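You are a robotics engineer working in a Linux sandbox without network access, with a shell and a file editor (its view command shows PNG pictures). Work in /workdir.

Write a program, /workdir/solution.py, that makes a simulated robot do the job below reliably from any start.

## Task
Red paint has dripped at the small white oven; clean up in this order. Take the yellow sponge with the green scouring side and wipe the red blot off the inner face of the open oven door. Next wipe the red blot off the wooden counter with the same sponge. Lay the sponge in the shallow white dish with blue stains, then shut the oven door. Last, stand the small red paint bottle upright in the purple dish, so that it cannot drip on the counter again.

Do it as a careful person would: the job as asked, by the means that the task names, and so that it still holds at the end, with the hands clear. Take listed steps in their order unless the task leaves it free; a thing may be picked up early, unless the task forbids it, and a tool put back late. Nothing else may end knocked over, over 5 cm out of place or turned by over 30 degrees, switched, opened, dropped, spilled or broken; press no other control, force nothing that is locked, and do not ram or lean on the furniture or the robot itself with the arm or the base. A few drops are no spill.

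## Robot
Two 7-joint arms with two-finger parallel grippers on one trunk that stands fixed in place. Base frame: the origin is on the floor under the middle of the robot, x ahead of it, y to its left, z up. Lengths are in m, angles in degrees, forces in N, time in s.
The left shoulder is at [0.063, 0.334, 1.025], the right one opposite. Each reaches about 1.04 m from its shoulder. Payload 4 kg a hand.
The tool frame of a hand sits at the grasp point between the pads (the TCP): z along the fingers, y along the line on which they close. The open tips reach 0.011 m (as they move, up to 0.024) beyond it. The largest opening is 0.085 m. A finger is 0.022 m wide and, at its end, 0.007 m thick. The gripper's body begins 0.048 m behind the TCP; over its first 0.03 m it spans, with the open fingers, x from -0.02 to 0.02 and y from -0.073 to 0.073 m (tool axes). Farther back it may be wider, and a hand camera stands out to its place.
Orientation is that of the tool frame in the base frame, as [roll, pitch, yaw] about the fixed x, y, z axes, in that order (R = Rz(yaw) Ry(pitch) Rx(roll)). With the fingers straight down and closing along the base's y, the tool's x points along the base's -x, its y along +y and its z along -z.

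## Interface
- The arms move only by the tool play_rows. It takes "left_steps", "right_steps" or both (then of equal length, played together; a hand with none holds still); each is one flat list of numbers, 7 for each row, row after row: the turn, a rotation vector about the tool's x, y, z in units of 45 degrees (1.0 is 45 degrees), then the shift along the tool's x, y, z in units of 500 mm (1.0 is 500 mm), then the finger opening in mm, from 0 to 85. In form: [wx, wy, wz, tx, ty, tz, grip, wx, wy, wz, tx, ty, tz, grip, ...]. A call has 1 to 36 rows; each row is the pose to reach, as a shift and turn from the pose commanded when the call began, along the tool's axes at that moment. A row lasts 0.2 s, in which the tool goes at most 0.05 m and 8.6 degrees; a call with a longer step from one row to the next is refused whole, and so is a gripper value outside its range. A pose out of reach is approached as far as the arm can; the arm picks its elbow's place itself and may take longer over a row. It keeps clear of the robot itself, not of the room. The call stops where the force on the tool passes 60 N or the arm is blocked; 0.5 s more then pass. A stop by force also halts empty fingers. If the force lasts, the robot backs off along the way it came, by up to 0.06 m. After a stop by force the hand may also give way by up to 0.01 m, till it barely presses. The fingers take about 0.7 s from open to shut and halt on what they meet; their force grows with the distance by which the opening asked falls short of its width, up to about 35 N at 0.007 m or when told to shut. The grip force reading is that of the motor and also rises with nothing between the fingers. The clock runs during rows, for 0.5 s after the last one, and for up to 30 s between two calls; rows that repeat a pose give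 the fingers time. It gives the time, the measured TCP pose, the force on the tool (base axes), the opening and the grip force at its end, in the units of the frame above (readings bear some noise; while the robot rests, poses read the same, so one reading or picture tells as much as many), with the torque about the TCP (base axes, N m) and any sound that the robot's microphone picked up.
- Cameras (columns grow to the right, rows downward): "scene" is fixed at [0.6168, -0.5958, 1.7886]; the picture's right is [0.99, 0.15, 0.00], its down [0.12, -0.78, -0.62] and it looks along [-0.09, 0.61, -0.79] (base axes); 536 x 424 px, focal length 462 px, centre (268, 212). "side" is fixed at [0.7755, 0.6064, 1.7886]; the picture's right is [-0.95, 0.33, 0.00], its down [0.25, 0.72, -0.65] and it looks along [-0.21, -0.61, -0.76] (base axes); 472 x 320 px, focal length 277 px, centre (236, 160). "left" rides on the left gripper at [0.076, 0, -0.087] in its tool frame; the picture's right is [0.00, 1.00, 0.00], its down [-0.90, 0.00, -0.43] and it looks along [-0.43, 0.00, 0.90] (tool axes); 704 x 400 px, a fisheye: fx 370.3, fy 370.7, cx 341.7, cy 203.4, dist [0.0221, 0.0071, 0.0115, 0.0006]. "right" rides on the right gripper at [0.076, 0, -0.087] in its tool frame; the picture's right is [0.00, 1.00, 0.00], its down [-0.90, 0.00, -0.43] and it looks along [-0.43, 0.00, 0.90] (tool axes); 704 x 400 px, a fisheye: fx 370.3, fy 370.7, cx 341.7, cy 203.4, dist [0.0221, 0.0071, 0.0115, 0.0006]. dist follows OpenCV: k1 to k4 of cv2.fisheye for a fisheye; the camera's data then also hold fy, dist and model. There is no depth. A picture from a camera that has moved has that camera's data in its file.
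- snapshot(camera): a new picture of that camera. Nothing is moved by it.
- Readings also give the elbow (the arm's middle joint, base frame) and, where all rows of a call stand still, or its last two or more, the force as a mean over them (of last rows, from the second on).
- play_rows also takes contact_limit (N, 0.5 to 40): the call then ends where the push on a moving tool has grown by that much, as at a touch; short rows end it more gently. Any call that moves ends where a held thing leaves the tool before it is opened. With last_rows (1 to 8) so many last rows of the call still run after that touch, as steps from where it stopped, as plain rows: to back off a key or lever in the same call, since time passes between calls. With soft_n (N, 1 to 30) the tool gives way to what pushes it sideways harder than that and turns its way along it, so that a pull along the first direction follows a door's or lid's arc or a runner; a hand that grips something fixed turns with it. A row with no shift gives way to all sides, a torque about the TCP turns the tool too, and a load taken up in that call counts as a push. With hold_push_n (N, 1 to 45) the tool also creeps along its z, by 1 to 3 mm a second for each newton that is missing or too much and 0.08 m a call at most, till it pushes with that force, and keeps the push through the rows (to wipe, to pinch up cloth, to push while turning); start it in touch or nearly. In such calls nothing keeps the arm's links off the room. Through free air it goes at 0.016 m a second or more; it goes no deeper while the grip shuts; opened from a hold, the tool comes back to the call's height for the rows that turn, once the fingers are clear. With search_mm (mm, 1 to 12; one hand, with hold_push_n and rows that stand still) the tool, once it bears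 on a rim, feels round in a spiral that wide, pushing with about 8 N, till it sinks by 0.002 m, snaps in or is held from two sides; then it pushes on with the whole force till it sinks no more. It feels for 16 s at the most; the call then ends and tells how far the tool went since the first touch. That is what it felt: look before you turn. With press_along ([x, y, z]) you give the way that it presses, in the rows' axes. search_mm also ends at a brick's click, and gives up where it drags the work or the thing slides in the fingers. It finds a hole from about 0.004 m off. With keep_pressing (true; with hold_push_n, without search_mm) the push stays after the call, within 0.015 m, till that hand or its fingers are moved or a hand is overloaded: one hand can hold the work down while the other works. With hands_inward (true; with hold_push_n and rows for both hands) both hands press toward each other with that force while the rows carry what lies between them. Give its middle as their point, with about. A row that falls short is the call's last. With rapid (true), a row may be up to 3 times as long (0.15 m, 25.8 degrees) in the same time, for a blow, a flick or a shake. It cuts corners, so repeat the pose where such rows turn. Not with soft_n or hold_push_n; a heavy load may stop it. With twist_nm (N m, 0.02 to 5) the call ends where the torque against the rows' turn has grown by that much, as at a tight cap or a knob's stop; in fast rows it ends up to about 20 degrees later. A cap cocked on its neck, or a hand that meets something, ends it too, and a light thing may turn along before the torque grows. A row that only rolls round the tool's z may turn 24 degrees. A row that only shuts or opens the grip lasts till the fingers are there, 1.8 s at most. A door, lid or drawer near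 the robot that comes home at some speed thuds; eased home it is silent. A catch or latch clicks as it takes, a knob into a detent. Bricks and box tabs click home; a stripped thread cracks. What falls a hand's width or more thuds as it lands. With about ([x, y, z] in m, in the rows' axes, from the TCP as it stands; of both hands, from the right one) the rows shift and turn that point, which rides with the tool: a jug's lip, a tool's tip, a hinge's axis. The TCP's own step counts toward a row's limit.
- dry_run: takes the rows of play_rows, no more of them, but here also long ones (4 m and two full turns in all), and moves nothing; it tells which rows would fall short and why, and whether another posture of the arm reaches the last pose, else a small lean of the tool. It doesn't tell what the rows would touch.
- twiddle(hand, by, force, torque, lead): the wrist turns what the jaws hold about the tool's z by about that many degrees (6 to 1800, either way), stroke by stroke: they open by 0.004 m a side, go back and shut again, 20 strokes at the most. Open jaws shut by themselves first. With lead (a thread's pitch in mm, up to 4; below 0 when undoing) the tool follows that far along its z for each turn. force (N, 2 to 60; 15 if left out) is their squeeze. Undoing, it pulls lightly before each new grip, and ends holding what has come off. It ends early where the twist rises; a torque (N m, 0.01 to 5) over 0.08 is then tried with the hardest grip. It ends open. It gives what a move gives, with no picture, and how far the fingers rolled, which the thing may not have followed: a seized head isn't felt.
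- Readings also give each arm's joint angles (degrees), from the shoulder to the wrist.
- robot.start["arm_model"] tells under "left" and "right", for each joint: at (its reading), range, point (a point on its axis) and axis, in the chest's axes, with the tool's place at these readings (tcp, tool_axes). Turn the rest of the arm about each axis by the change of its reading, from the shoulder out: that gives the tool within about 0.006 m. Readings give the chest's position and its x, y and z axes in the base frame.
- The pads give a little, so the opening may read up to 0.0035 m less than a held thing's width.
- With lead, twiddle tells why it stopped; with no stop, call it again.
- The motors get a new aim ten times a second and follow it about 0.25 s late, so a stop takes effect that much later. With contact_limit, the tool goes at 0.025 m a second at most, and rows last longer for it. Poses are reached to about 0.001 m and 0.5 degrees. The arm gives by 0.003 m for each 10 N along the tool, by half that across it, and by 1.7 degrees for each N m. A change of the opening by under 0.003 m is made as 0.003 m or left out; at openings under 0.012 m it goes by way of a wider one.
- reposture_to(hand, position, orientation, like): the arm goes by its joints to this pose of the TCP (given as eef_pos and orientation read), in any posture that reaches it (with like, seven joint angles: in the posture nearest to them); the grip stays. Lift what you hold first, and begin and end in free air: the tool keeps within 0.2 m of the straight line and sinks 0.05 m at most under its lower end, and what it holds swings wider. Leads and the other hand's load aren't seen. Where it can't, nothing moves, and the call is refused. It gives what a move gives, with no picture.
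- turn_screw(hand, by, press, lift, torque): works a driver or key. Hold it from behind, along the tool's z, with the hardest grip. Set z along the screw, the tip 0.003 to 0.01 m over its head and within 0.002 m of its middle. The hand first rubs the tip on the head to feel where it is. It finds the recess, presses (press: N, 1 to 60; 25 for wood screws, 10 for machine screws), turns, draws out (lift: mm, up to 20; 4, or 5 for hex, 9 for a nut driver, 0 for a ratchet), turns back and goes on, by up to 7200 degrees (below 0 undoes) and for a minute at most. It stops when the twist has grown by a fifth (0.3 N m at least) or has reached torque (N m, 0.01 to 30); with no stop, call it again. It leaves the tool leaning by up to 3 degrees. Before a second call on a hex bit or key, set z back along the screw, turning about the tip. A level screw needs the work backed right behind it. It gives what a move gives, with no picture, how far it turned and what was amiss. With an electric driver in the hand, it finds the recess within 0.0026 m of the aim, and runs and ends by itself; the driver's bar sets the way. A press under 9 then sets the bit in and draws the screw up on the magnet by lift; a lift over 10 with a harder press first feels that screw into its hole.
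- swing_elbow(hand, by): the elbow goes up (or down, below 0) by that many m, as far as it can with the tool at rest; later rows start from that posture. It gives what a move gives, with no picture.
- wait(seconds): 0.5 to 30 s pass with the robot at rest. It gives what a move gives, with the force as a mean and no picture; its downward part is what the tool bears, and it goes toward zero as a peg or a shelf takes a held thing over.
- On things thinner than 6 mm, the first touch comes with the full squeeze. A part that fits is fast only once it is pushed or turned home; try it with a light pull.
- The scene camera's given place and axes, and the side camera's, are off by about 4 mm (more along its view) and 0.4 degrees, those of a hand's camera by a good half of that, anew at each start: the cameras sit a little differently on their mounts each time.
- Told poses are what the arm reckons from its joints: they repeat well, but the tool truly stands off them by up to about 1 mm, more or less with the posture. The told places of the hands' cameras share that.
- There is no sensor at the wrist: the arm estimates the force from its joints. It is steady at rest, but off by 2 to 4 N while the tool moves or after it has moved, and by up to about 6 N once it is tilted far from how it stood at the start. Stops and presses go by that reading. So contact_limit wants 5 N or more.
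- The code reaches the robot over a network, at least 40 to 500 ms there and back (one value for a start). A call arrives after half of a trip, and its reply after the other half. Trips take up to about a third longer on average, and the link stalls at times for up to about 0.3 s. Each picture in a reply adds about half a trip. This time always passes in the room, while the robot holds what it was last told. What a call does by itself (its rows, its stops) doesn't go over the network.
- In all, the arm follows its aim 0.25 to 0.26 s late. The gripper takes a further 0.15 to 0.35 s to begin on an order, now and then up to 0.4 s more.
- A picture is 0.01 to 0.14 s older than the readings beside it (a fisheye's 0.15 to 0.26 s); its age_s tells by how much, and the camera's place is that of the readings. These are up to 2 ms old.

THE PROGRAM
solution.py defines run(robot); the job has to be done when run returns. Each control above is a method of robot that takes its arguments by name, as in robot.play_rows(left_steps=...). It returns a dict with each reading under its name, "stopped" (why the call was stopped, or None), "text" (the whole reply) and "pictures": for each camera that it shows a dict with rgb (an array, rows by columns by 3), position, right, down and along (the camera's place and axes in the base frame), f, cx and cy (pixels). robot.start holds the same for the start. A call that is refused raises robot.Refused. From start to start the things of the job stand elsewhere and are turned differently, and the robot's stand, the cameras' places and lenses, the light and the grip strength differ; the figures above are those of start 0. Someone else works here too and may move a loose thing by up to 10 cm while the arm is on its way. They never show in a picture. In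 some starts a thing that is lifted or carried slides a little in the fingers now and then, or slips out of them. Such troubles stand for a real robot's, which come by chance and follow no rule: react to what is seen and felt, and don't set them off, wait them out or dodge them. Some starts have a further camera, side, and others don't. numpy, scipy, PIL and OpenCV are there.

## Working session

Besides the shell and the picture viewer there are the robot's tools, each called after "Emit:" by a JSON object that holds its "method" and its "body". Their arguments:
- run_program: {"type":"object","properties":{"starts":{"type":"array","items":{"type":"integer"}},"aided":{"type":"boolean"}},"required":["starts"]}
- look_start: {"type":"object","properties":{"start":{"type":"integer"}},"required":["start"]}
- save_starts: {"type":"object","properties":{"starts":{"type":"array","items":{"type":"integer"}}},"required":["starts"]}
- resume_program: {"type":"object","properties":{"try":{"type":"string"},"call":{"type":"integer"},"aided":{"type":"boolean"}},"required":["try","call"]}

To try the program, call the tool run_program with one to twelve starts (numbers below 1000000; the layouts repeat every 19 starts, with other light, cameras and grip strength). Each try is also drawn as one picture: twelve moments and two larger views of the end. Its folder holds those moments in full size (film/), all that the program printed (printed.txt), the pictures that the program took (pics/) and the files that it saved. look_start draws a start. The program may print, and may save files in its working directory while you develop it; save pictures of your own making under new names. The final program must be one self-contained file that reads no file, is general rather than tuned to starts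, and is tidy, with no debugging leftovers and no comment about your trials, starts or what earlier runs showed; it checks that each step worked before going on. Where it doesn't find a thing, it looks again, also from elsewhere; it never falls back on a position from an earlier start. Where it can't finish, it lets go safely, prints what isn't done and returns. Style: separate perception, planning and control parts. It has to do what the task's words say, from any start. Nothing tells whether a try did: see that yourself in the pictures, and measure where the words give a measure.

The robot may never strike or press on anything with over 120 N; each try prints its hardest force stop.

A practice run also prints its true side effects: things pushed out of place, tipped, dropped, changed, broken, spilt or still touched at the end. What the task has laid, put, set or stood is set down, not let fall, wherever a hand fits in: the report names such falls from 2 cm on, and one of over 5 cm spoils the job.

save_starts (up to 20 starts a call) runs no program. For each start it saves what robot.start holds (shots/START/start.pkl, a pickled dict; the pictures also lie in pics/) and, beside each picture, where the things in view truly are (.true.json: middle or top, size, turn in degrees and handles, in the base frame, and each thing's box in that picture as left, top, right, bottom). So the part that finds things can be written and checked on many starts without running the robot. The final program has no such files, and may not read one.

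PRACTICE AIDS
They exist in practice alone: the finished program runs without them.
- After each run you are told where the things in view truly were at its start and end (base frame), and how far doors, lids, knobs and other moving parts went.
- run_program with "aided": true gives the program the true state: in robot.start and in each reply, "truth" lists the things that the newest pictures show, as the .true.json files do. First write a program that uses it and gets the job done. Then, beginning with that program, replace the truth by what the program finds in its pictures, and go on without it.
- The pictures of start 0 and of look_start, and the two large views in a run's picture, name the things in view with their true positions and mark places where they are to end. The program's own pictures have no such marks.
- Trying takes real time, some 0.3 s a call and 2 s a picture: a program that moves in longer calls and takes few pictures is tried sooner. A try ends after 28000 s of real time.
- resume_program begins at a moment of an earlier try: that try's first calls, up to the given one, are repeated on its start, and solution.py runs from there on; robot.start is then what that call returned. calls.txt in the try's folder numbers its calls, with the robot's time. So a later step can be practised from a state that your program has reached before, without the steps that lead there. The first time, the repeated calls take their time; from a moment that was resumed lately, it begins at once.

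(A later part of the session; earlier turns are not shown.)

```bash
cd /workdir; mkdir -p tools view; cat > tools/montage.py <<'E'
import sys,cv2,numpy as np
def montage(ims,cols,size=None,labels=None):
    if size is None: size=(max(i.shape[1] for i in ims),max(i.shape[0] for i in ims))
    W,H=size; rows=(len(ims)+cols-1)//cols
    out=np.zeros((rows*H,cols*W,3),np.uint8)
    for k,im in enumerate(ims):
        s=min(W/im.shape[1],H/im.shape[0])
        im=cv2.resize(im,None,fx=s,fy=s,interpolation=cv2.INTER_AREA if s<1 else cv2.INTER_CUBIC)[:H,:W].copy()
        if labels: cv2.putText(im,str(labels[k]),(4,18),0,0.6,(0,255,255),2)
        r,c=divmod(k,cols); out[r*H:r*H+im.shape[0],c*W:c*W+im.shape[1]]=im
    return out
if __name__=='__main__':
    out,cols,W,H=sys.argv[1],int(sys.argv[2]),int(sys.argv[3]),int(sys.argv[4])
    fs=sys.argv[5:]
    cv2.imwrite(out,montage([cv2.imread(f) for f in fs],cols,(W,H),[f[-22:-4] for f in fs]))
E
python3 tools/montage.py view/m1.png 3 600 450 shots/{0,1,2,3,4,5,6,7,8}/pics/000_scene.png; python3 tools/montage.py view/m2.png 4 500 400 shots/{9,10,11,12,13,14,15,16,17,18}/pics/000_scene.png
```

```text
(no output)
```

View /workdir/view/m1.png

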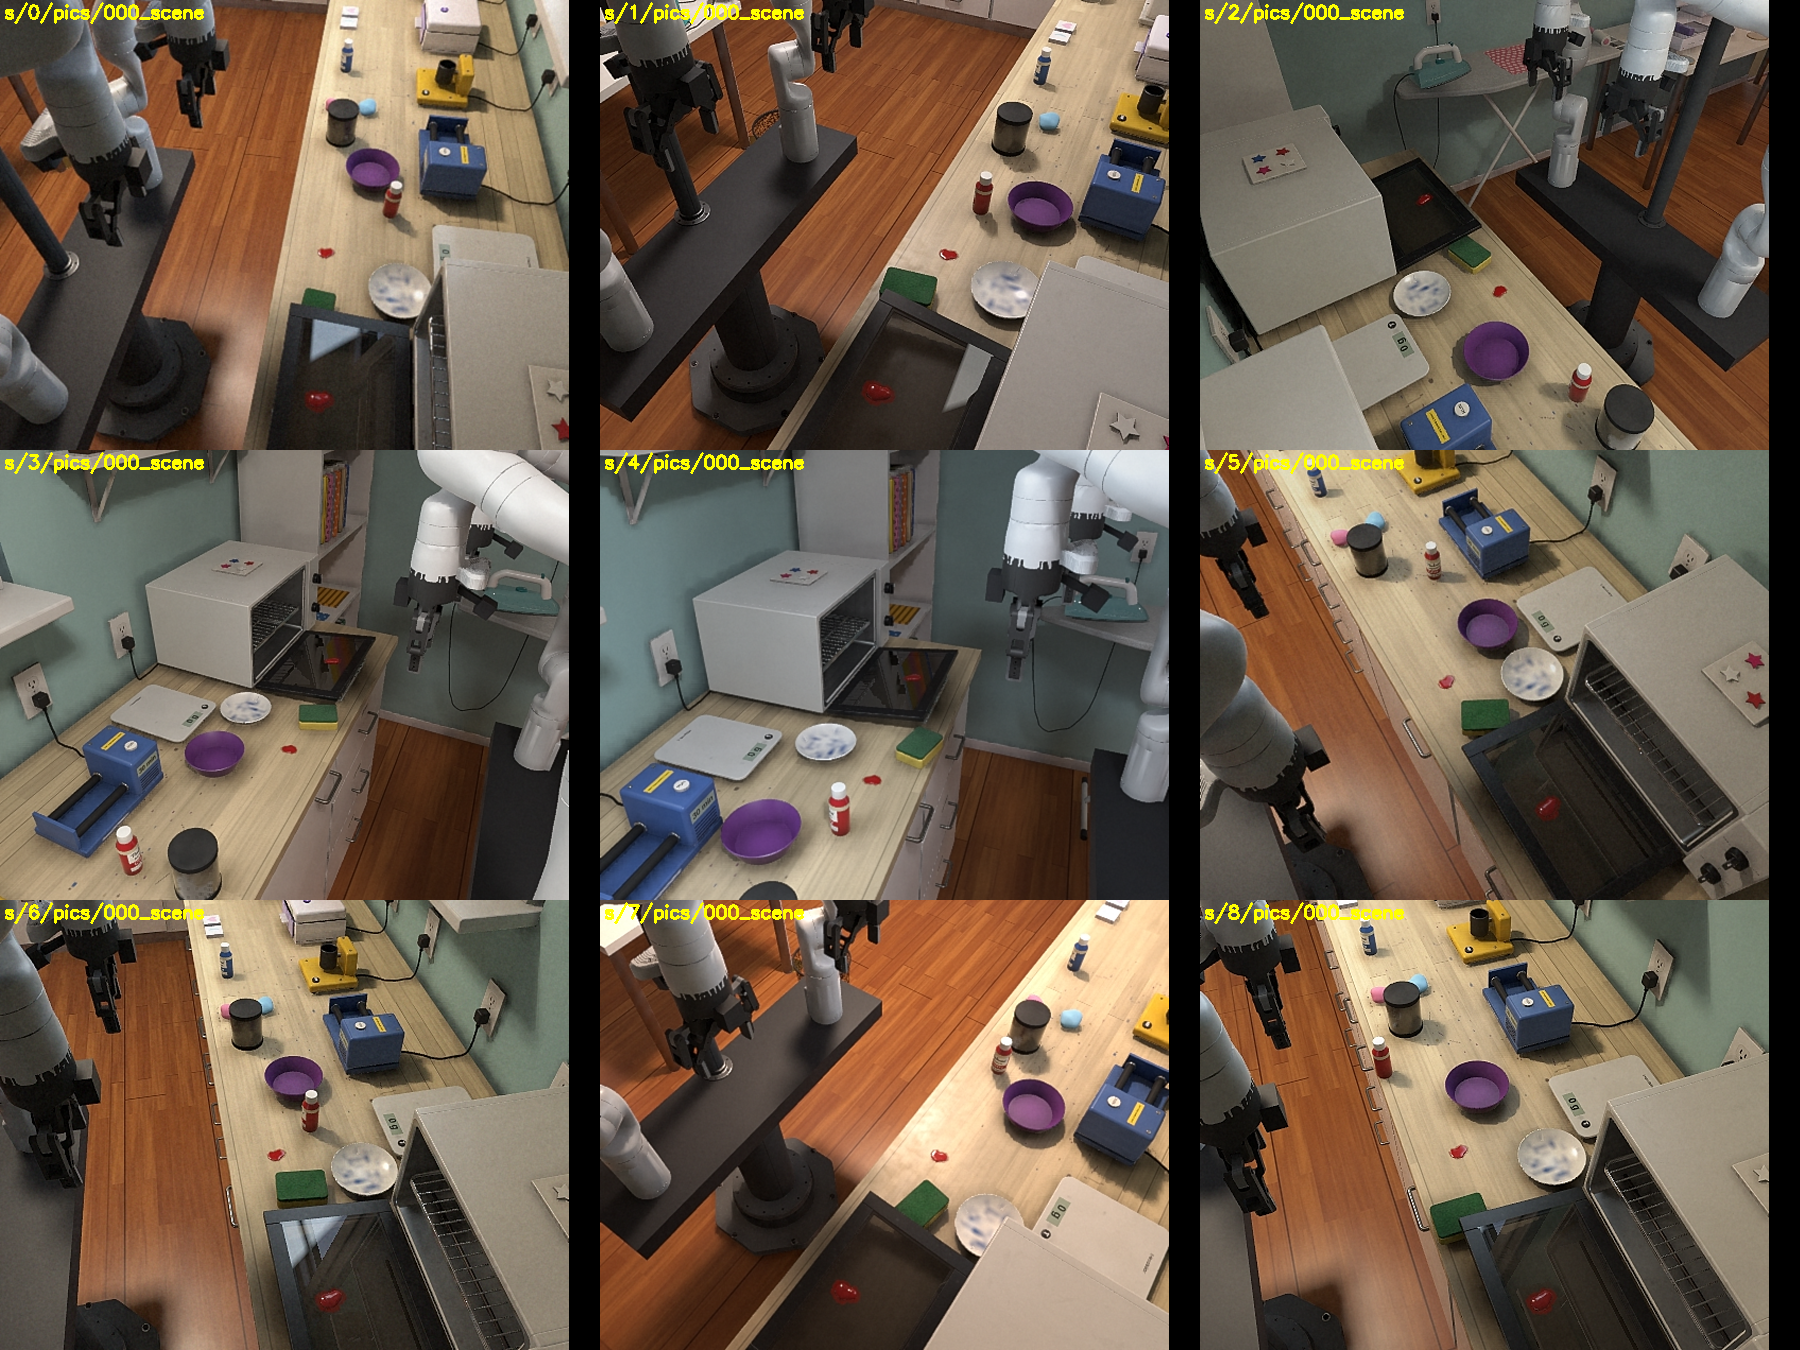

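View /workdir/view/m2.png

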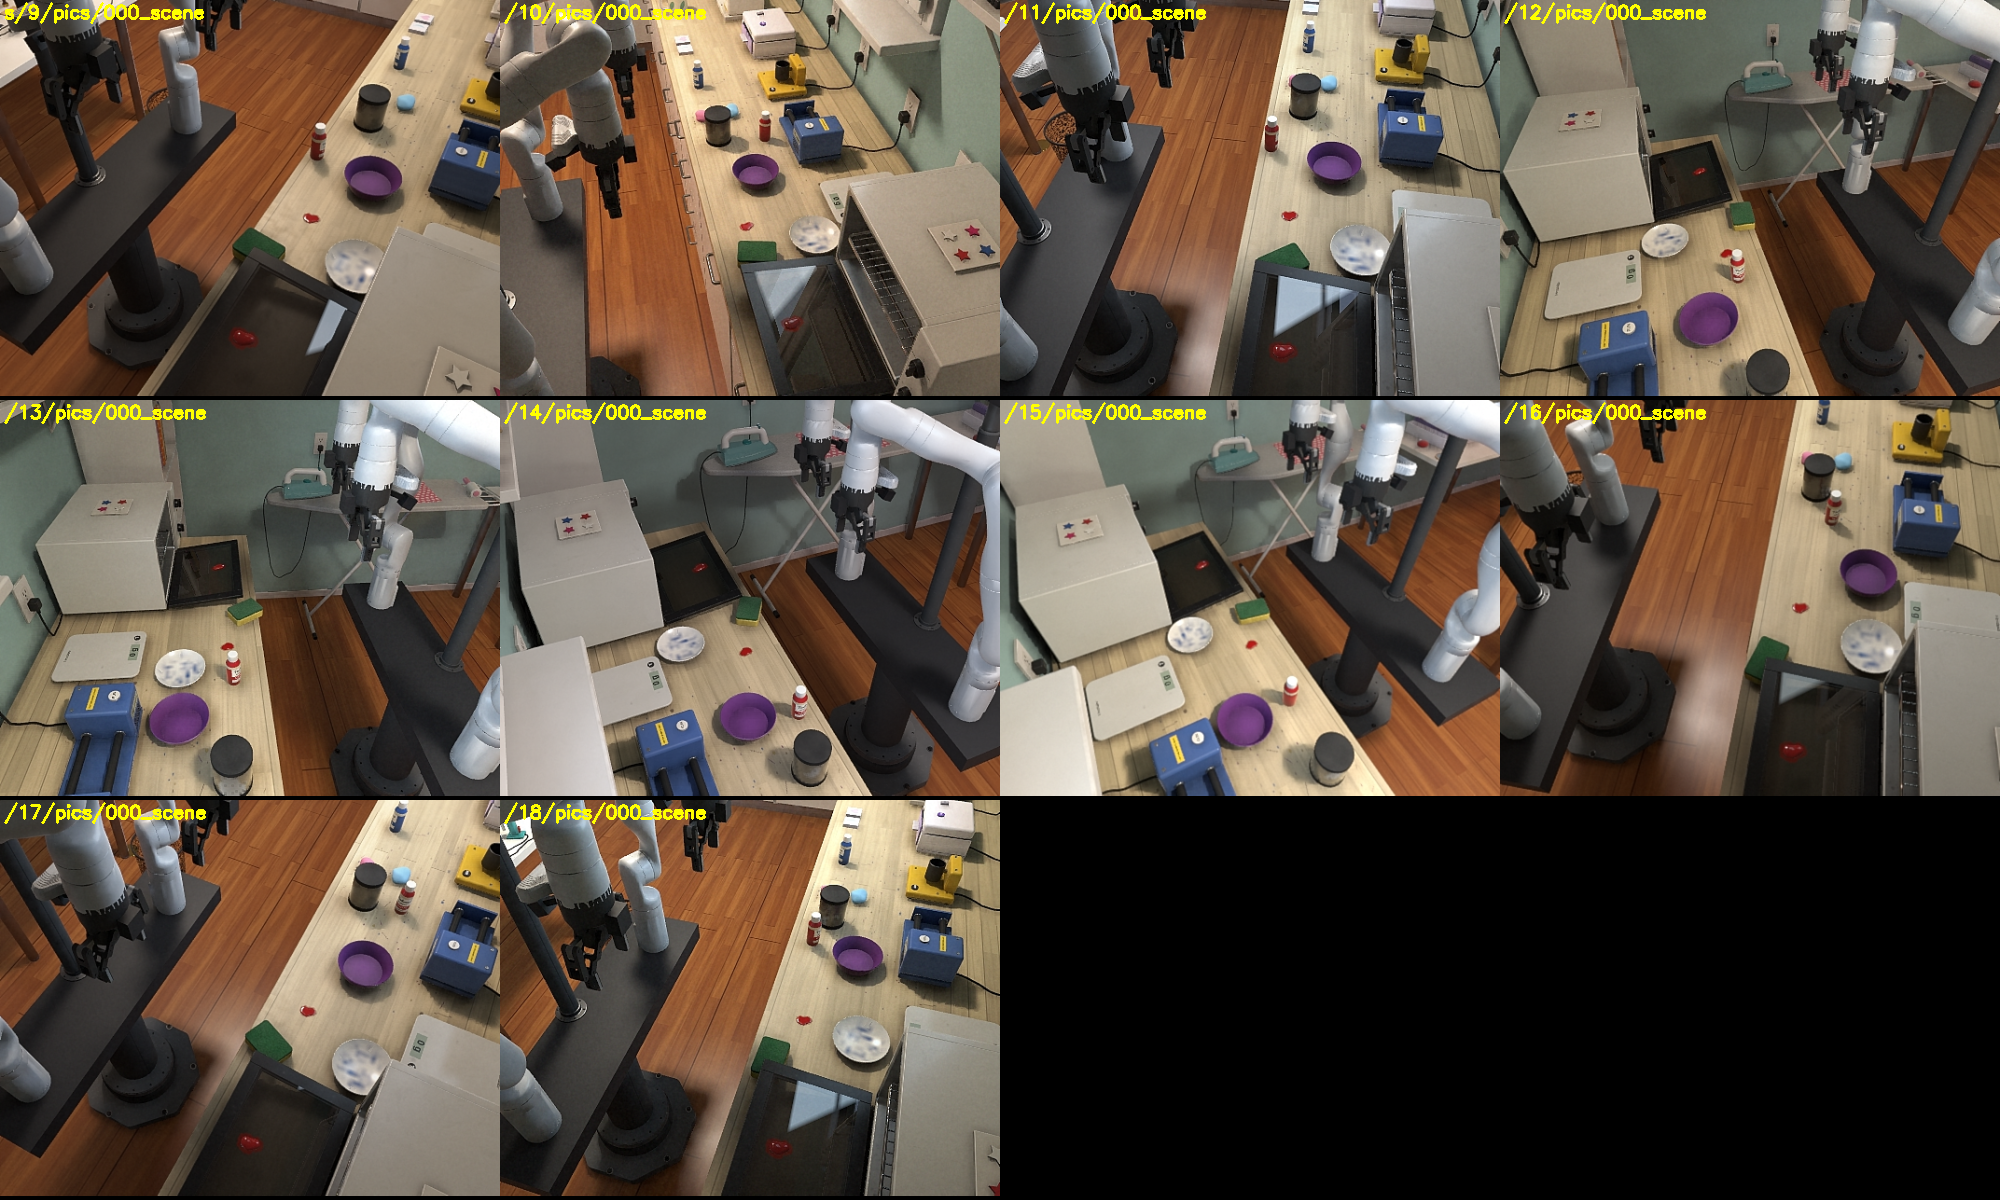

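```bash
cd /workdir; mkdir -p src; cat > src/base.py <<'E'
import math
import pickle
import numpy as np
import cv2
from scipy.spatial.transform import Rotation as Rot


def unit(v):
    v = np.asarray(v, float)
    return v / np.linalg.norm(v)


def rot(axis, deg):
    return Rot.from_rotvec(unit(axis) * math.radians(deg)).as_matrix()


X, Y, Z = np.eye(3)
DOWN = np.diag([-1.0, 1.0, -1.0])


def tool(yaw=0.0, lean=0.0):
    """Fingers down, leaning forward (away from the robot) by `lean`, then turned about z."""
    return rot(Z, yaw) @ rot(Y, -lean) @ DOWN


class Camera:
    def __init__(self, pic):
        self.rgb = np.asarray(pic["rgb"])
        self.pos = np.asarray(pic["position"], float)
        self.R = np.array([pic["right"], pic["down"], pic["along"]], float)
        self.f = np.array([pic["f"], pic.get("fy", pic["f"])], float)
        self.c = np.array([pic["cx"], pic["cy"]], float)
        self.fisheye = pic.get("model") == "fisheye"
        self.dist = np.asarray(pic.get("dist", np.zeros(4)), float)

    def _bend(self, t):
        k = self.dist
        t2 = t * t
        return t * (1 + t2 * (k[0] + t2 * (k[1] + t2 * (k[2] + t2 * k[3]))))

    def project(self, pts):
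        q = (np.asarray(pts, float) - self.pos) @ self.R.T
        if self.fisheye:
            r = np.maximum(np.hypot(q[..., 0], q[..., 1]), 1e-9)
            scale = self._bend(np.arctan2(r, q[..., 2])) / r
        else:
            scale = 1 / np.maximum(q[..., 2], 1e-6)
        return q[..., :2] * scale[..., None] * self.f + self.c

    def rays(self, px):
        m = (np.asarray(px, float) - self.c) / self.f
        if self.fisheye:
            r = np.maximum(np.hypot(m[..., 0], m[..., 1]), 1e-9)
            table = np.linspace(0, 1.5, 600)
            t = np.interp(r, self._bend(table), table)
            d = np.concatenate([m * (np.sin(t) / r)[..., None], np.cos(t)[..., None]], -1)
        else:
            d = np.concatenate([m, np.ones(m.shape[:-1] + (1,))], -1)
            d /= np.linalg.norm(d, axis=-1, keepdims=True)
        return d @ self.R

    def on_plane(self, px, point, normal=Z):
        if np.isscalar(point):
            point = Z * point
        d = self.rays(px)
        t = ((point - self.pos) @ normal) / (d @ normal)
        return self.pos + d * t[..., None]


class Arm:
    def __init__(self, robot, name):
        self.robot, self.name = robot, name
        self.grip = 85.0
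        self.read(robot.start)
        self.cmd = (self.pos.copy(), self.R.copy())

    def read(self, r):
        n = self.name
        self.reply = r
        self.pos = np.array(r[n + "_eef_pos"], float)
        self.R = Rot.from_euler("xyz", r[n + "_orientation"], degrees=True).as_matrix()
        self.force = np.array(r[n + "_contact_force"], float)
        self.gap = r[n + "_finger_gap"]
        self.joints = r[n + "_joint angles"]

    def rows(self, poses):
        p0, R0 = self.pos, self.R
        out = []
        for p, R, g in poses:
            out += list(Rot.from_matrix(R0.T @ R).as_rotvec(degrees=True) / 45) + list(R0.T @ (p - p0) / 0.5) + [g]
        return [float(v) for v in out]

    def path(self, way, step=0.04, turn=7.5):
        p0, R0 = self.pos, self.R
        out = []
        for p, R in way:
            p = np.asarray(p, float)
            w = Rot.from_matrix(R0.T @ R).as_rotvec()
            n = max(1, math.ceil(max(np.linalg.norm(p - p0) / step, math.degrees(np.linalg.norm(w)) / turn)))
            for k in range(1, n + 1):
                out.append((p0 + (p - p0) * k / n, R0 @ Rot.from_rotvec(w * k / n).as_matrix(), self.grip))
            p0, R0 = p, R
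        return out

    def follow(self, way, step=0.04, turn=7.5, grip=None, hold=0, **kw):
        if grip is not None:
            self.grip = grip
        poses = self.path(way, step, turn)
        poses += poses[-1:] * hold
        for i in range(0, len(poses), 36):
            r = self.robot.play_rows(**{self.name + "_steps": self.rows(poses[i:i + 36])}, **kw)
            self.read(r)
            if r["stopped"]:
                break
        return r

    def go(self, p, R=None, **kw):
        return self.follow([(p, self.R if R is None else R)], **kw)

    def snap(self, cam=None):
        cam = cam or self.name
        r = self.robot.snapshot(camera=cam)
        return r["pictures"][cam]

    def show(self, tag=""):
        r = self.reply
        print(tag, "t", r["t"], "pos", self.pos.round(4), "ori", r[self.name + "_orientation"], "F", self.force, "gap", self.gap,
              "gf", r[self.name + "_gripper_force"], "q", self.joints, "stop", r["stopped"])
E
cat > src/e1.py <<'E'
def run(robot):
    R = Arm(robot, "right"); L = Arm(robot, "left")
    r = R.go([0.52, -0.25, 1.25], tool(0, 0))
    print(r["text"]); print(r.keys(), r["pictures"].keys())
    R.show(); R.snap()
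    views = [([0.50, -0.30, 1.20], 0, -15), ([0.55, -0.15, 1.10], 0, -20), ([0.42, -0.31, 1.03], 0, 20), ([0.40, -0.31, 0.93], 0, 50),
             ([0.42, -0.15, 0.96], -30, 45), ([0.42, -0.2, 1.2], 0, 0)]
    for p, yaw, lean in views:
        R.go(p, tool(yaw, lean), hold=1); R.show(); R.snap()
    r = robot.snapshot(camera="scene")
    print(r["text"]); print(r.keys())
E
cat src/base.py src/e1.py > solution.py
```

```text
(no output)
```

Emit:
{"method": "run_program", "body": {"starts": [0], "aided": true}}

```text
start 0: the program ran to its end; ended at 18 s after 15 calls; force stops 0; side effects: none; picture: runs/002_start0/film.png
truly, at the start (base frame, m): sponge middle [0.606, -0.131, 0.916]; mixing dish middle [0.77, -0.05, 0.91], turned 0.0 degrees; clay oven door middle [0.667, -0.311, 0.938], turned to 82.7 degrees (shut 0.0, open 88.0); separated paint bottle middle [0.746, 0.166, 0.949], turned 158.0 degrees; bead sorting dish middle [0.697, 0.279, 0.918], turned -10.0 degrees
truly, at the end (base frame, m): sponge middle [0.606, -0.131, 0.916]; mixing dish middle [0.77, -0.05, 0.91], turned 0.0 degrees; clay oven door middle [0.667, -0.311, 0.938], turned to 82.7 degrees (shut 0.0, open 88.0); separated paint bottle middle [0.746, 0.166, 0.949], turned 158.0 degrees; bead sorting dish middle [0.697, 0.279, 0.918], turned -10.0 degrees
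truly, parts that move: clay oven door turns from 0 (shut) to 88 (open) degrees: 82.7 at the start, 82.7 to 82.7 on the way, 82.7 at the end; clay oven temperature dial turns from 0 (shut) to 270 (open) degrees: 0 at the start, 0 to 0 on the way, 0 at the end; clay oven timer dial turns from 0 (shut) to 270 (open) degrees: -0 at the start, -0 to -0 on the way, -0 at the end; gift bows drawer slides from 0 (shut) to 350 (open) mm: 0 at the start, 0 to 0 on the way, 0 at the end
0.8, 1.2]
left_moment: [-0.13, -0.29, -0.07]
left_finger_gap: 0.0852
left_gripper_force: 0.1
left_joint angles: [39.5, 16.7, -1.2, 48.9, 0.4, 114.3, 139.5]
left_elbow: [0.157, 0.257, 1.428]
right_eef_pos: [0.4978, -0.2448, 1.25]
right_orientation: [179.8, 0.6, 180.0]
right_contact_force: [-1.3, 0.3, 1.0]
right_moment: [-0.03, -0.13, 0.03]
right_finger_gap: 0.0852
right_gripper_force: 0.1
right_joint angles: [13.2, 22.9, 5.3, 39.1, -2.5, 117.4, 170.6]
right_elbow: [0.2209, -0.298, 1.412]
right hand out of reach, approached as far as the arm can: row 6 (row 6: joint 6 at its end (1 is at the shoulder); short by 0.023 m and 1.0 degrees)
right joints allow a turn about the tool's z of: [350.0, -10.0]
chest position: [-0.0002, -0.0001, 1.0248]
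chest axes: [[1.0, 0.0, 0.0], [0.0, 1.0, 0.0], [0.0, 0.0, 1.0]]
dict_keys(['stopped', 'text', 't', 'left_eef_pos', 'left_orientation', 'left_contact_force', 'left_moment', 'left_finger_gap', 'left_gripper_force', 'left_joint angles', 'left_elbow', 'right_eef_pos', 'right_orientation', 'right_contact_force', 'right_moment', 'right_finger_gap', 'right_gripper_force', 'right_joint angles', 'right_elbow', 'right hand out of reach, approached as far as the arm can', "right joints allow a turn about the tool's z of", 'chest position', 'chest axes', 'truth', 'pictures']) dict_keys([])
 t 1.9 pos [ 0.4978 -0.2448  1.25  ] ori [179.8, 0.6, 180.0] F [-1.3  0.3  1. ] gap 0.0852 gf 0.1 q [13.2, 22.9, 5.3, 39.1, -2.5, 117.4, 170.6] stop None
 t 3.3 pos [ 0.4975 -0.2484  1.2447] ori [-180.0, -0.2, -179.9] F [-1.   0.7  0.1] gap 0.0852 gf 0.2 q [10.0, 23.3, -0.6, 39.7, 0.2, 117.2, 169.5] stop None
 t 5.1 pos [ 0.5142 -0.2159  1.1987] ori [179.6, -6.2, 179.7] F [-0.4 -0.2  0.3] gap 0.0852 gf 0.1 q [14.0, 29.5, 3.2, 38.9, -3.6, 117.6, 167.0] stop None
 t 7.8 pos [ 0.4203 -0.3099  1.0299] ori [179.7, 20.3, -179.9] F [-0.8  1.  -0.7] gap 0.0852 gf 0.0 q [8.1, -4.9, 3.9, 118.1, 1.9, 46.6, 175.0] stop None
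 t 10.1 pos [ 0.4076 -0.3107  0.9672] ori [-179.9, 38.5, -179.9] F [0.3 1.  0.6] gap 0.0852 gf 0.0 q [-6.3, -7.5, -11.3, 144.9, 26.3, 4.4, 149.1] stop None
 t 13.6 pos [ 0.4205 -0.1492  0.9602] ori [179.5, 45.1, 149.8] F [-1.5 -0.3 -0.6] gap 0.0852 gf 0.0 q [-74.7, -35.6, -109.0, 120.5, 17.5, 31.9, 93.2] stop None
 t 16.7 pos [ 0.4203 -0.1999  1.2003] ori [180.0, -0.1, -179.8] F [-1.1 -0.1  0.3] gap 0.0852 gf 0.1 q [-134.3, -13.5, -138.6, 65.3, -9.2, 104.5, 172.8] stop None
taken
dict_keys(['stopped', 'text', 'taken', 'truth', 'pictures'])
```

```bash
cd /workdir; ls runs/002_start0 runs/002_start0/pics; cat runs/002_start0/calls.txt | cut -c1-200; python3 tools/montage.py view/a.png 2 880 500 $(ls runs/002_start0/pics/*right.png | tail -7)
```

```text
runs/002_start0:
calls.txt
film
film.png
pics
printed.txt
solution.py

runs/002_start0/pics:
000_left.json
000_left.png
000_right.json
000_right.png
000_scene.json
000_scene.png
000_side.json
000_side.png
002_right.json
002_right.png
004_right.json
004_right.png
007_right.json
007_right.png
009_right.json
009_right.png
012_right.json
012_right.png
014_right.json
014_right.png
017_right.json
017_right.png
018_scene.json
018_scene.png
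1 1.9 s play_rows
2 2.2 s snapshot
3 3.3 s play_rows
4 3.6 s snapshot
5 5.1 s play_rows
6 5.3 s snapshot
7 7.8 s play_rows
8 8.1 s snapshot
9 10.1 s play_rows
10 10.4 s snapshot
11 13.6 s play_rows
12 13.9 s snapshot
13 16.7 s play_rows
14 17.0 s snapshot
15 17.4 s snapshot
```

View /workdir/view/a.png

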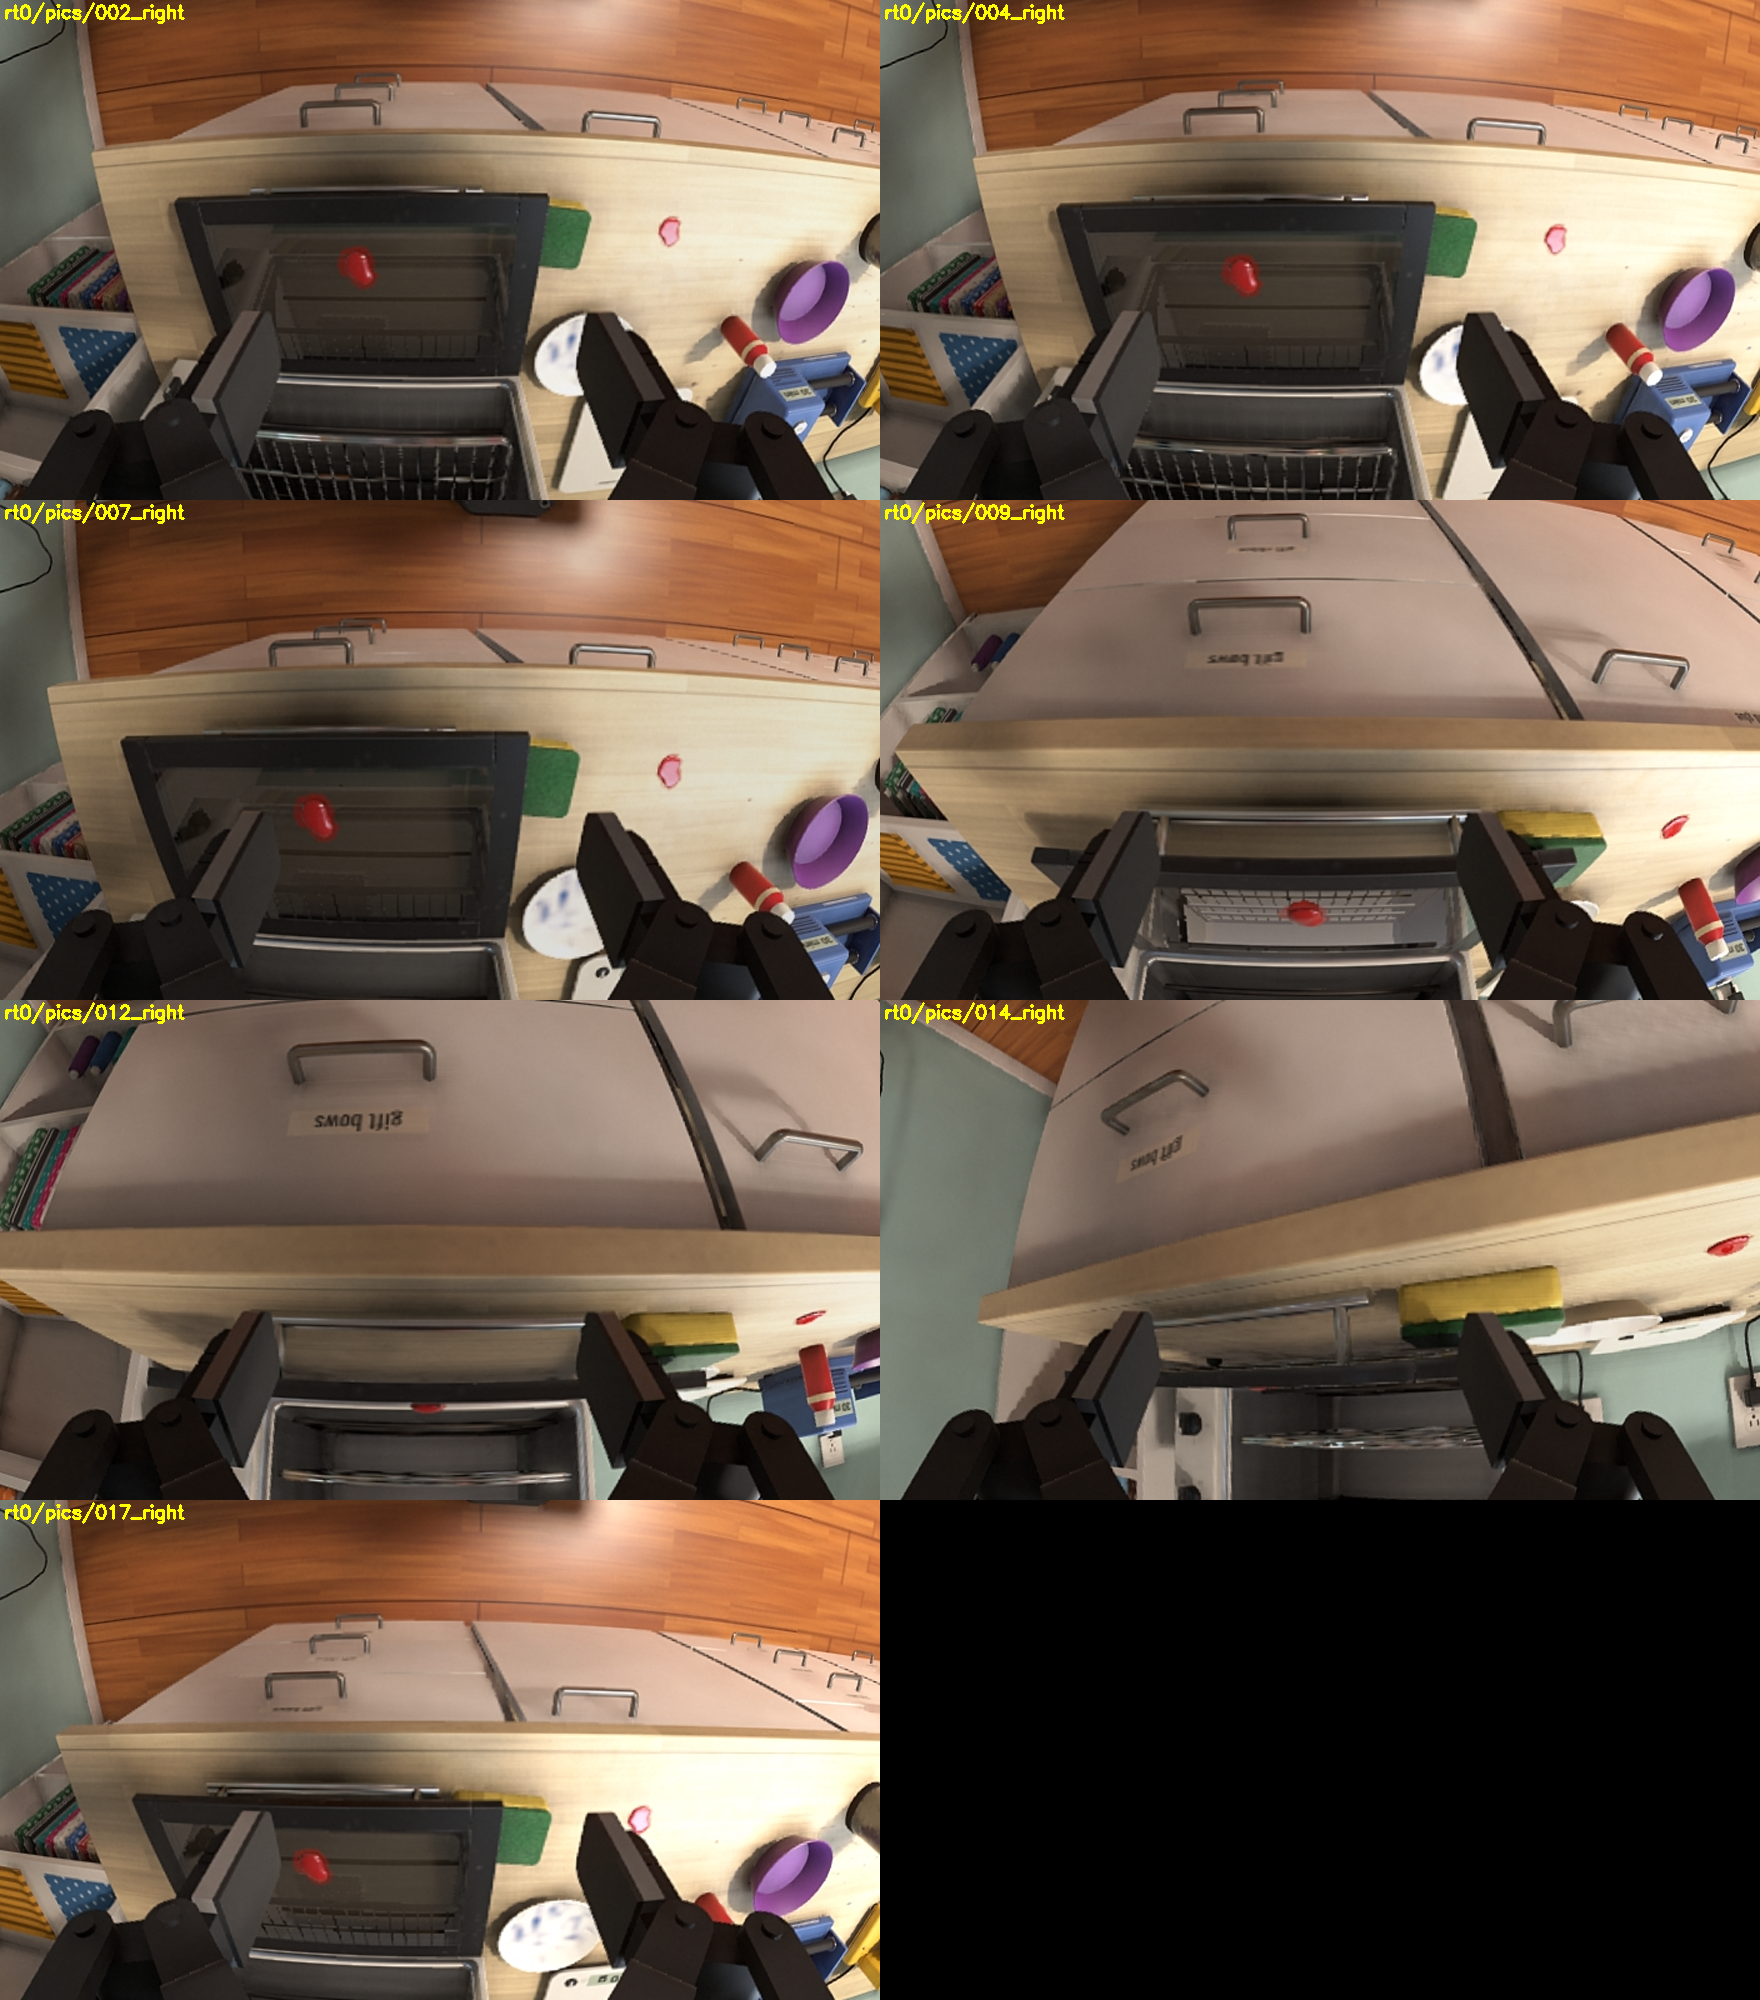

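```bash
cd /workdir; cat > tools/lib.py <<'E'
import sys,json,glob,pickle
sys.path.insert(0,'/workdir/src'); sys.path.insert(0,'/workdir/tools')
from base import *
from montage import montage
def loadpic(path):
    d=json.load(open(path[:-4]+'.json')); d['rgb']=cv2.imread(path)[...,::-1].copy(); return d
def load(path): return Camera(loadpic(path))
def ortho(cam,z,xr,yr,res=0.001,normal=None,point=None):
    xs=np.arange(xr[1],xr[0],-res); ys=np.arange(yr[1],yr[0],-res)
    P=np.zeros((len(xs),len(ys),3)); P[...,0]=xs[:,None]; P[...,1]=ys[None]; P[...,2]=z(P) if callable(z) else z
    uv=cam.project(P).astype(np.float32)
    return cv2.remap(cam.rgb,uv[...,0],uv[...,1],cv2.INTER_LINEAR)
def tri(obs):
    A=np.zeros((3,3));b=np.zeros(3)
    for cam,px in obs:
        d=cam.rays(np.array(px,float)); M=np.eye(3)-np.outer(d,d); A+=M;b+=M@cam.pos
    p=np.linalg.solve(A,b)
    return p.round(4),[round(float(np.linalg.norm(cam.project(p)-px)),1) for cam,px in obs]
def truth(s):
    th={}
    for f in sorted(glob.glob(f'/workdir/shots/{s}/pics/*.true.json')):
        for t in json.load(open(f))['things']: th[t['name']]=t
    return th
def save(name,rgb): cv2.imwrite('/workdir/view/'+name+'.png',np.ascontiguousarray(rgb[...,::-1]))
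E
cat > /tmp/a.py <<'E'
import sys; sys.path.insert(0,'/workdir/tools')
from lib import *
d='runs/002_start0/pics/'
c={k:load(d+f'{k:03d}_right.png') for k in (2,4,7,9,12,14,17)}
off={2:(0,0),4:(880,0),7:(0,500),9:(880,500),12:(0,1000),14:(880,1000),17:(0,1500)}
def T(name,*o): print(name,tri([(c[k],(np.array(p)-off[k])/1.25) for k,p in o]))
T('front-left top',(2,(548,197)),(7,(529,735)),(17,(502,1806)),(9,(1577,867)),(12,(706,1386)))
T('front-right top',(2,(175,207)),(7,(122,745)),(17,(133,1803)),(9,(1031,862)),(12,(148,1385)))
T('front-left bot',(9,(1574,850)),(12,(705,1373)),(17,(502,1801)))
T('handle left end',(2,(483,190)),(17,(439,1791)),(14,(1368,1298)))
T('handle right end',(2,(249,191)),(17,(206,1787)),(7,(205,730)))
T('blot door',(2,(358,266)),(7,(315,817)),(17,(312,1866)),(9,(1305,913)),(12,(428,1406)))
T('blot counter',(2,(670,231)),(7,(670,771)),(17,(640,1819)),(9,(1675,826)),(12,(811,1317)))
T('counter corner',(2,(93,161)),(7,(48,697)),(17,(57,1745)),(9,(896,757)))
T('back left',(2,(518,375)),(7,(503,938)),(17,(478,1957)))
s=load(d+'000_side.png'); sc=load(d+'000_scene.png')
zf=lambda P:0.936+(0.787-P[...,0])*np.tan(np.radians(7.3))
ims=[ortho(k,zf,(0.45,0.9),(-0.6,0.0),0.001) for k in (c[2],c[7],c[17],sc)]
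for im in ims:
    for x in np.arange(0.5,0.9,0.05): im[int(round((0.9-x)*1000)),::4]=(0,255,255)
    for y in np.arange(-0.55,0,0.05): im[::4,int(round((0-y)*1000))]=(0,255,255)
save('a',montage(ims,2))
E
python3 /tmp/a.py
```

```text
front-left top (array([ 0.5531, -0.1373,  0.9537]), [0.8, 0.9, 1.3, 4.0, 2.6])
front-right top (array([ 0.5576, -0.4885,  0.9511]), [1.1, 0.7, 0.3, 1.2, 0.9])
front-left bot (array([ 0.5536, -0.1364,  0.9436]), [0.5, 1.3, 1.1])
handle left end (array([ 0.5639, -0.1898,  0.9035]), [0.7, 1.1, 1.7])
handle right end (array([ 0.5571, -0.4206,  0.914 ]), [1.1, 0.7, 1.9])
blot door (array([ 0.6261, -0.3113,  0.9445]), [0.7, 1.0, 0.3, 0.9, 0.7])
blot counter (array([0.6085, 0.03  , 0.8956]), [0.4, 0.1, 0.6, 0.4, 0.5])
counter corner (array([ 0.518 , -0.6286,  0.8948]), [0.8, 0.3, 0.9, 1.4])
back left (array([ 0.7788, -0.1392,  0.9278]), [0.9, 0.5, 1.3])
```

View /workdir/view/a.png

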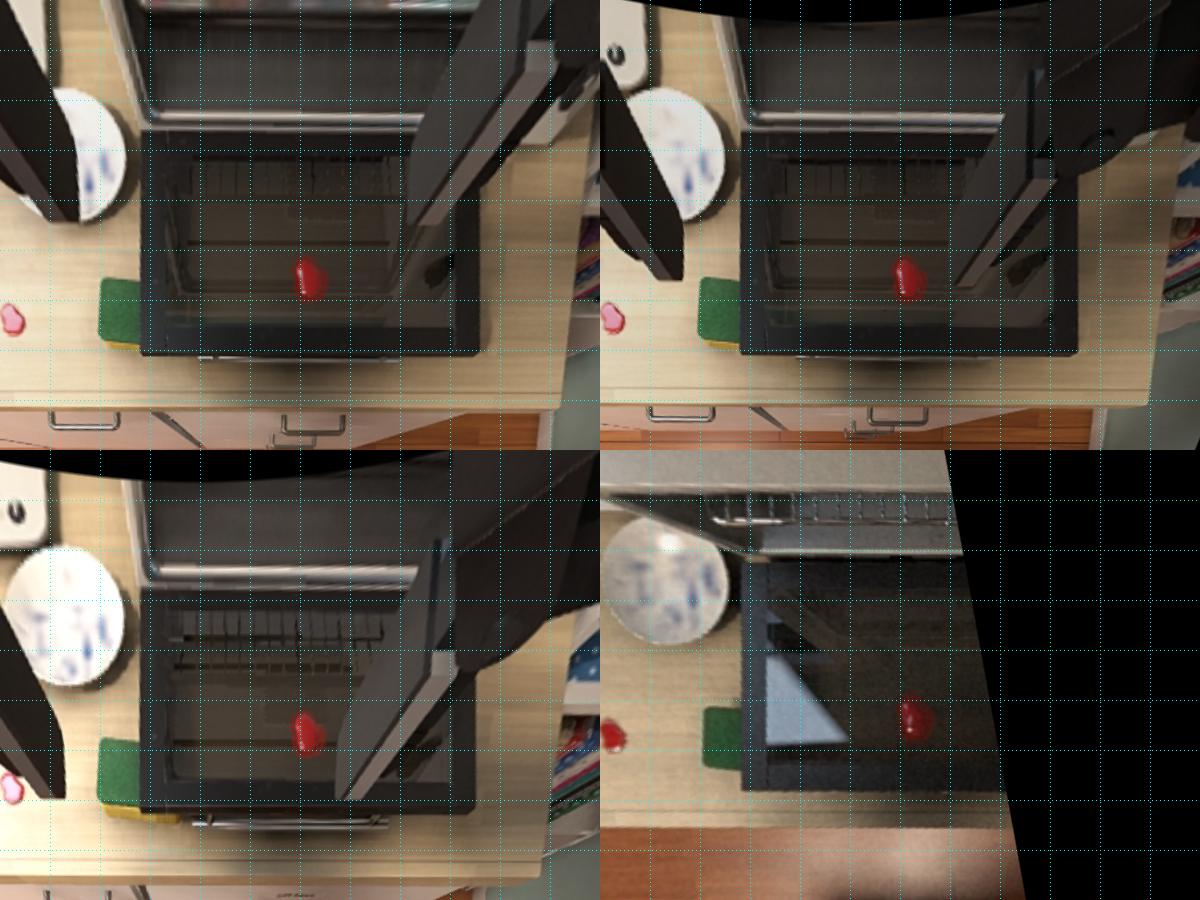

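```bash
cd /workdir; python3 - <<'E'
s=open('src/base.py').read()
s=s.replace("DOWN = np.diag([-1.0, 1.0, -1.0])","DOWN = np.diag([1.0, -1.0, -1.0])")
s+='''

class Kin:
    def __init__(self, start, name):
        m = start["arm_model"][name]
        chest, axes = np.array(start["chest position"]), np.array(start["chest axes"])
        self.at = np.array(m["at"])
        self.range = np.array(m["range"])
        self.point = chest + np.array(m["point"]) @ axes
        self.axis = np.array([unit(a) for a in m["axis"]]) @ axes
        self.tcp = chest + np.array(m["tcp"]) @ axes
        self.R0 = (np.array(m["tool_axes"]) @ axes).T

    def fk(self, q):
        turns = Rot.from_rotvec(self.axis * np.radians(q - self.at)[:, None]).as_matrix()
        R, t = np.eye(3), np.zeros(3)
        pts, axes = np.empty((7, 3)), np.empty((7, 3))
        for i in range(7):
            pts[i], axes[i] = R @ self.point[i] + t, R @ self.axis[i]
            R = R @ turns[i]
            t = pts[i] - R @ self.point[i]
        return R @ self.tcp + t, R @ self.R0, pts, axes

    def ik(self, p, R, q, margin=3):
        q = np.array(q, float)
        for _ in range(80):
            pos, Rn, pts, axes = self.fk(q)
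            e = np.r_[p - pos, 0.3 * Rot.from_matrix(R @ Rn.T).as_rotvec()]
            if np.linalg.norm(e) < 5e-4:
                return q
            J = np.vstack([np.cross(axes, pos - pts).T, 0.3 * axes.T])
            dq = np.degrees(J.T @ np.linalg.solve(J @ J.T + 1e-3 * np.eye(6), e))
            q = np.clip(q + dq * min(1, 20 / np.abs(dq).max()), self.range[:, 0] + margin, self.range[:, 1] - margin)
        return None
'''
open('src/base.py','w').write(s)
E
cat > src/e2.py <<'E'
def tru(robot, name, cam="scene"):
    r = robot.snapshot(camera=cam)
    t = r["truth"]
    t = t["things"] if isinstance(t, dict) else t
    for x in t:
        if x["name"] == name:
            print(x)
            return x

def run(robot):
    A = Arm(robot, "right"); L = Arm(robot, "left")
    print(robot.start["truth"])
    r = robot.reposture_to(hand="left", position=[0.45, 0.35, 1.2], orientation=list(Rot.from_matrix(tool(0, 25)).as_euler("xyz", degrees=True)), like=[0, 5, 0, 80, 0, 60, 0])
    print(r["text"]); L.read(r); L.show(); L.snap()
    r = robot.reposture_to(hand="right", position=[0.52, -0.2, 1.2], orientation=list(Rot.from_matrix(tool(0, 25)).as_euler("xyz", degrees=True)), like=[20, 15, 0, 70, 0, 60, 0])
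    A.read(r); A.show(); A.snap()
    s = tru(robot, "sponge")
    c = np.array(s["centre"])
    R = tool(0, 10)
    p = c + [0, 0.012, 0]
    A.go([p[0], p[1], 1.0], R, grip=0); A.show(); A.snap()
    A.go([p[0], p[1], 0.965], R, hold=3); A.show()
    for z in (0.958, 0.956, 0.954, 0.952, 0.950, 0.948, 0.946):
        A.go([p[0], p[1], z], R, hold=3); A.show(z)
        if A.force[2] > 8: break
    A.snap()
    r = robot.play_rows(right_steps=sum([[0, 0, 0] + list(R.T @ np.array([0, 0.005 * k, 0]) / 0.5) + [0] for k in range(1, 11)], []))
    A.read(r); A.show("drag"); A.snap()
    A.go(A.pos + [0, 0, 0.08], R, grip=0); A.show()
    A.go(A.pos, R, grip=85, hold=4); A.snap()
    tru(robot, "sponge")
E
cat src/base.py src/e2.py > solution.py
```

```text
(no output)
```

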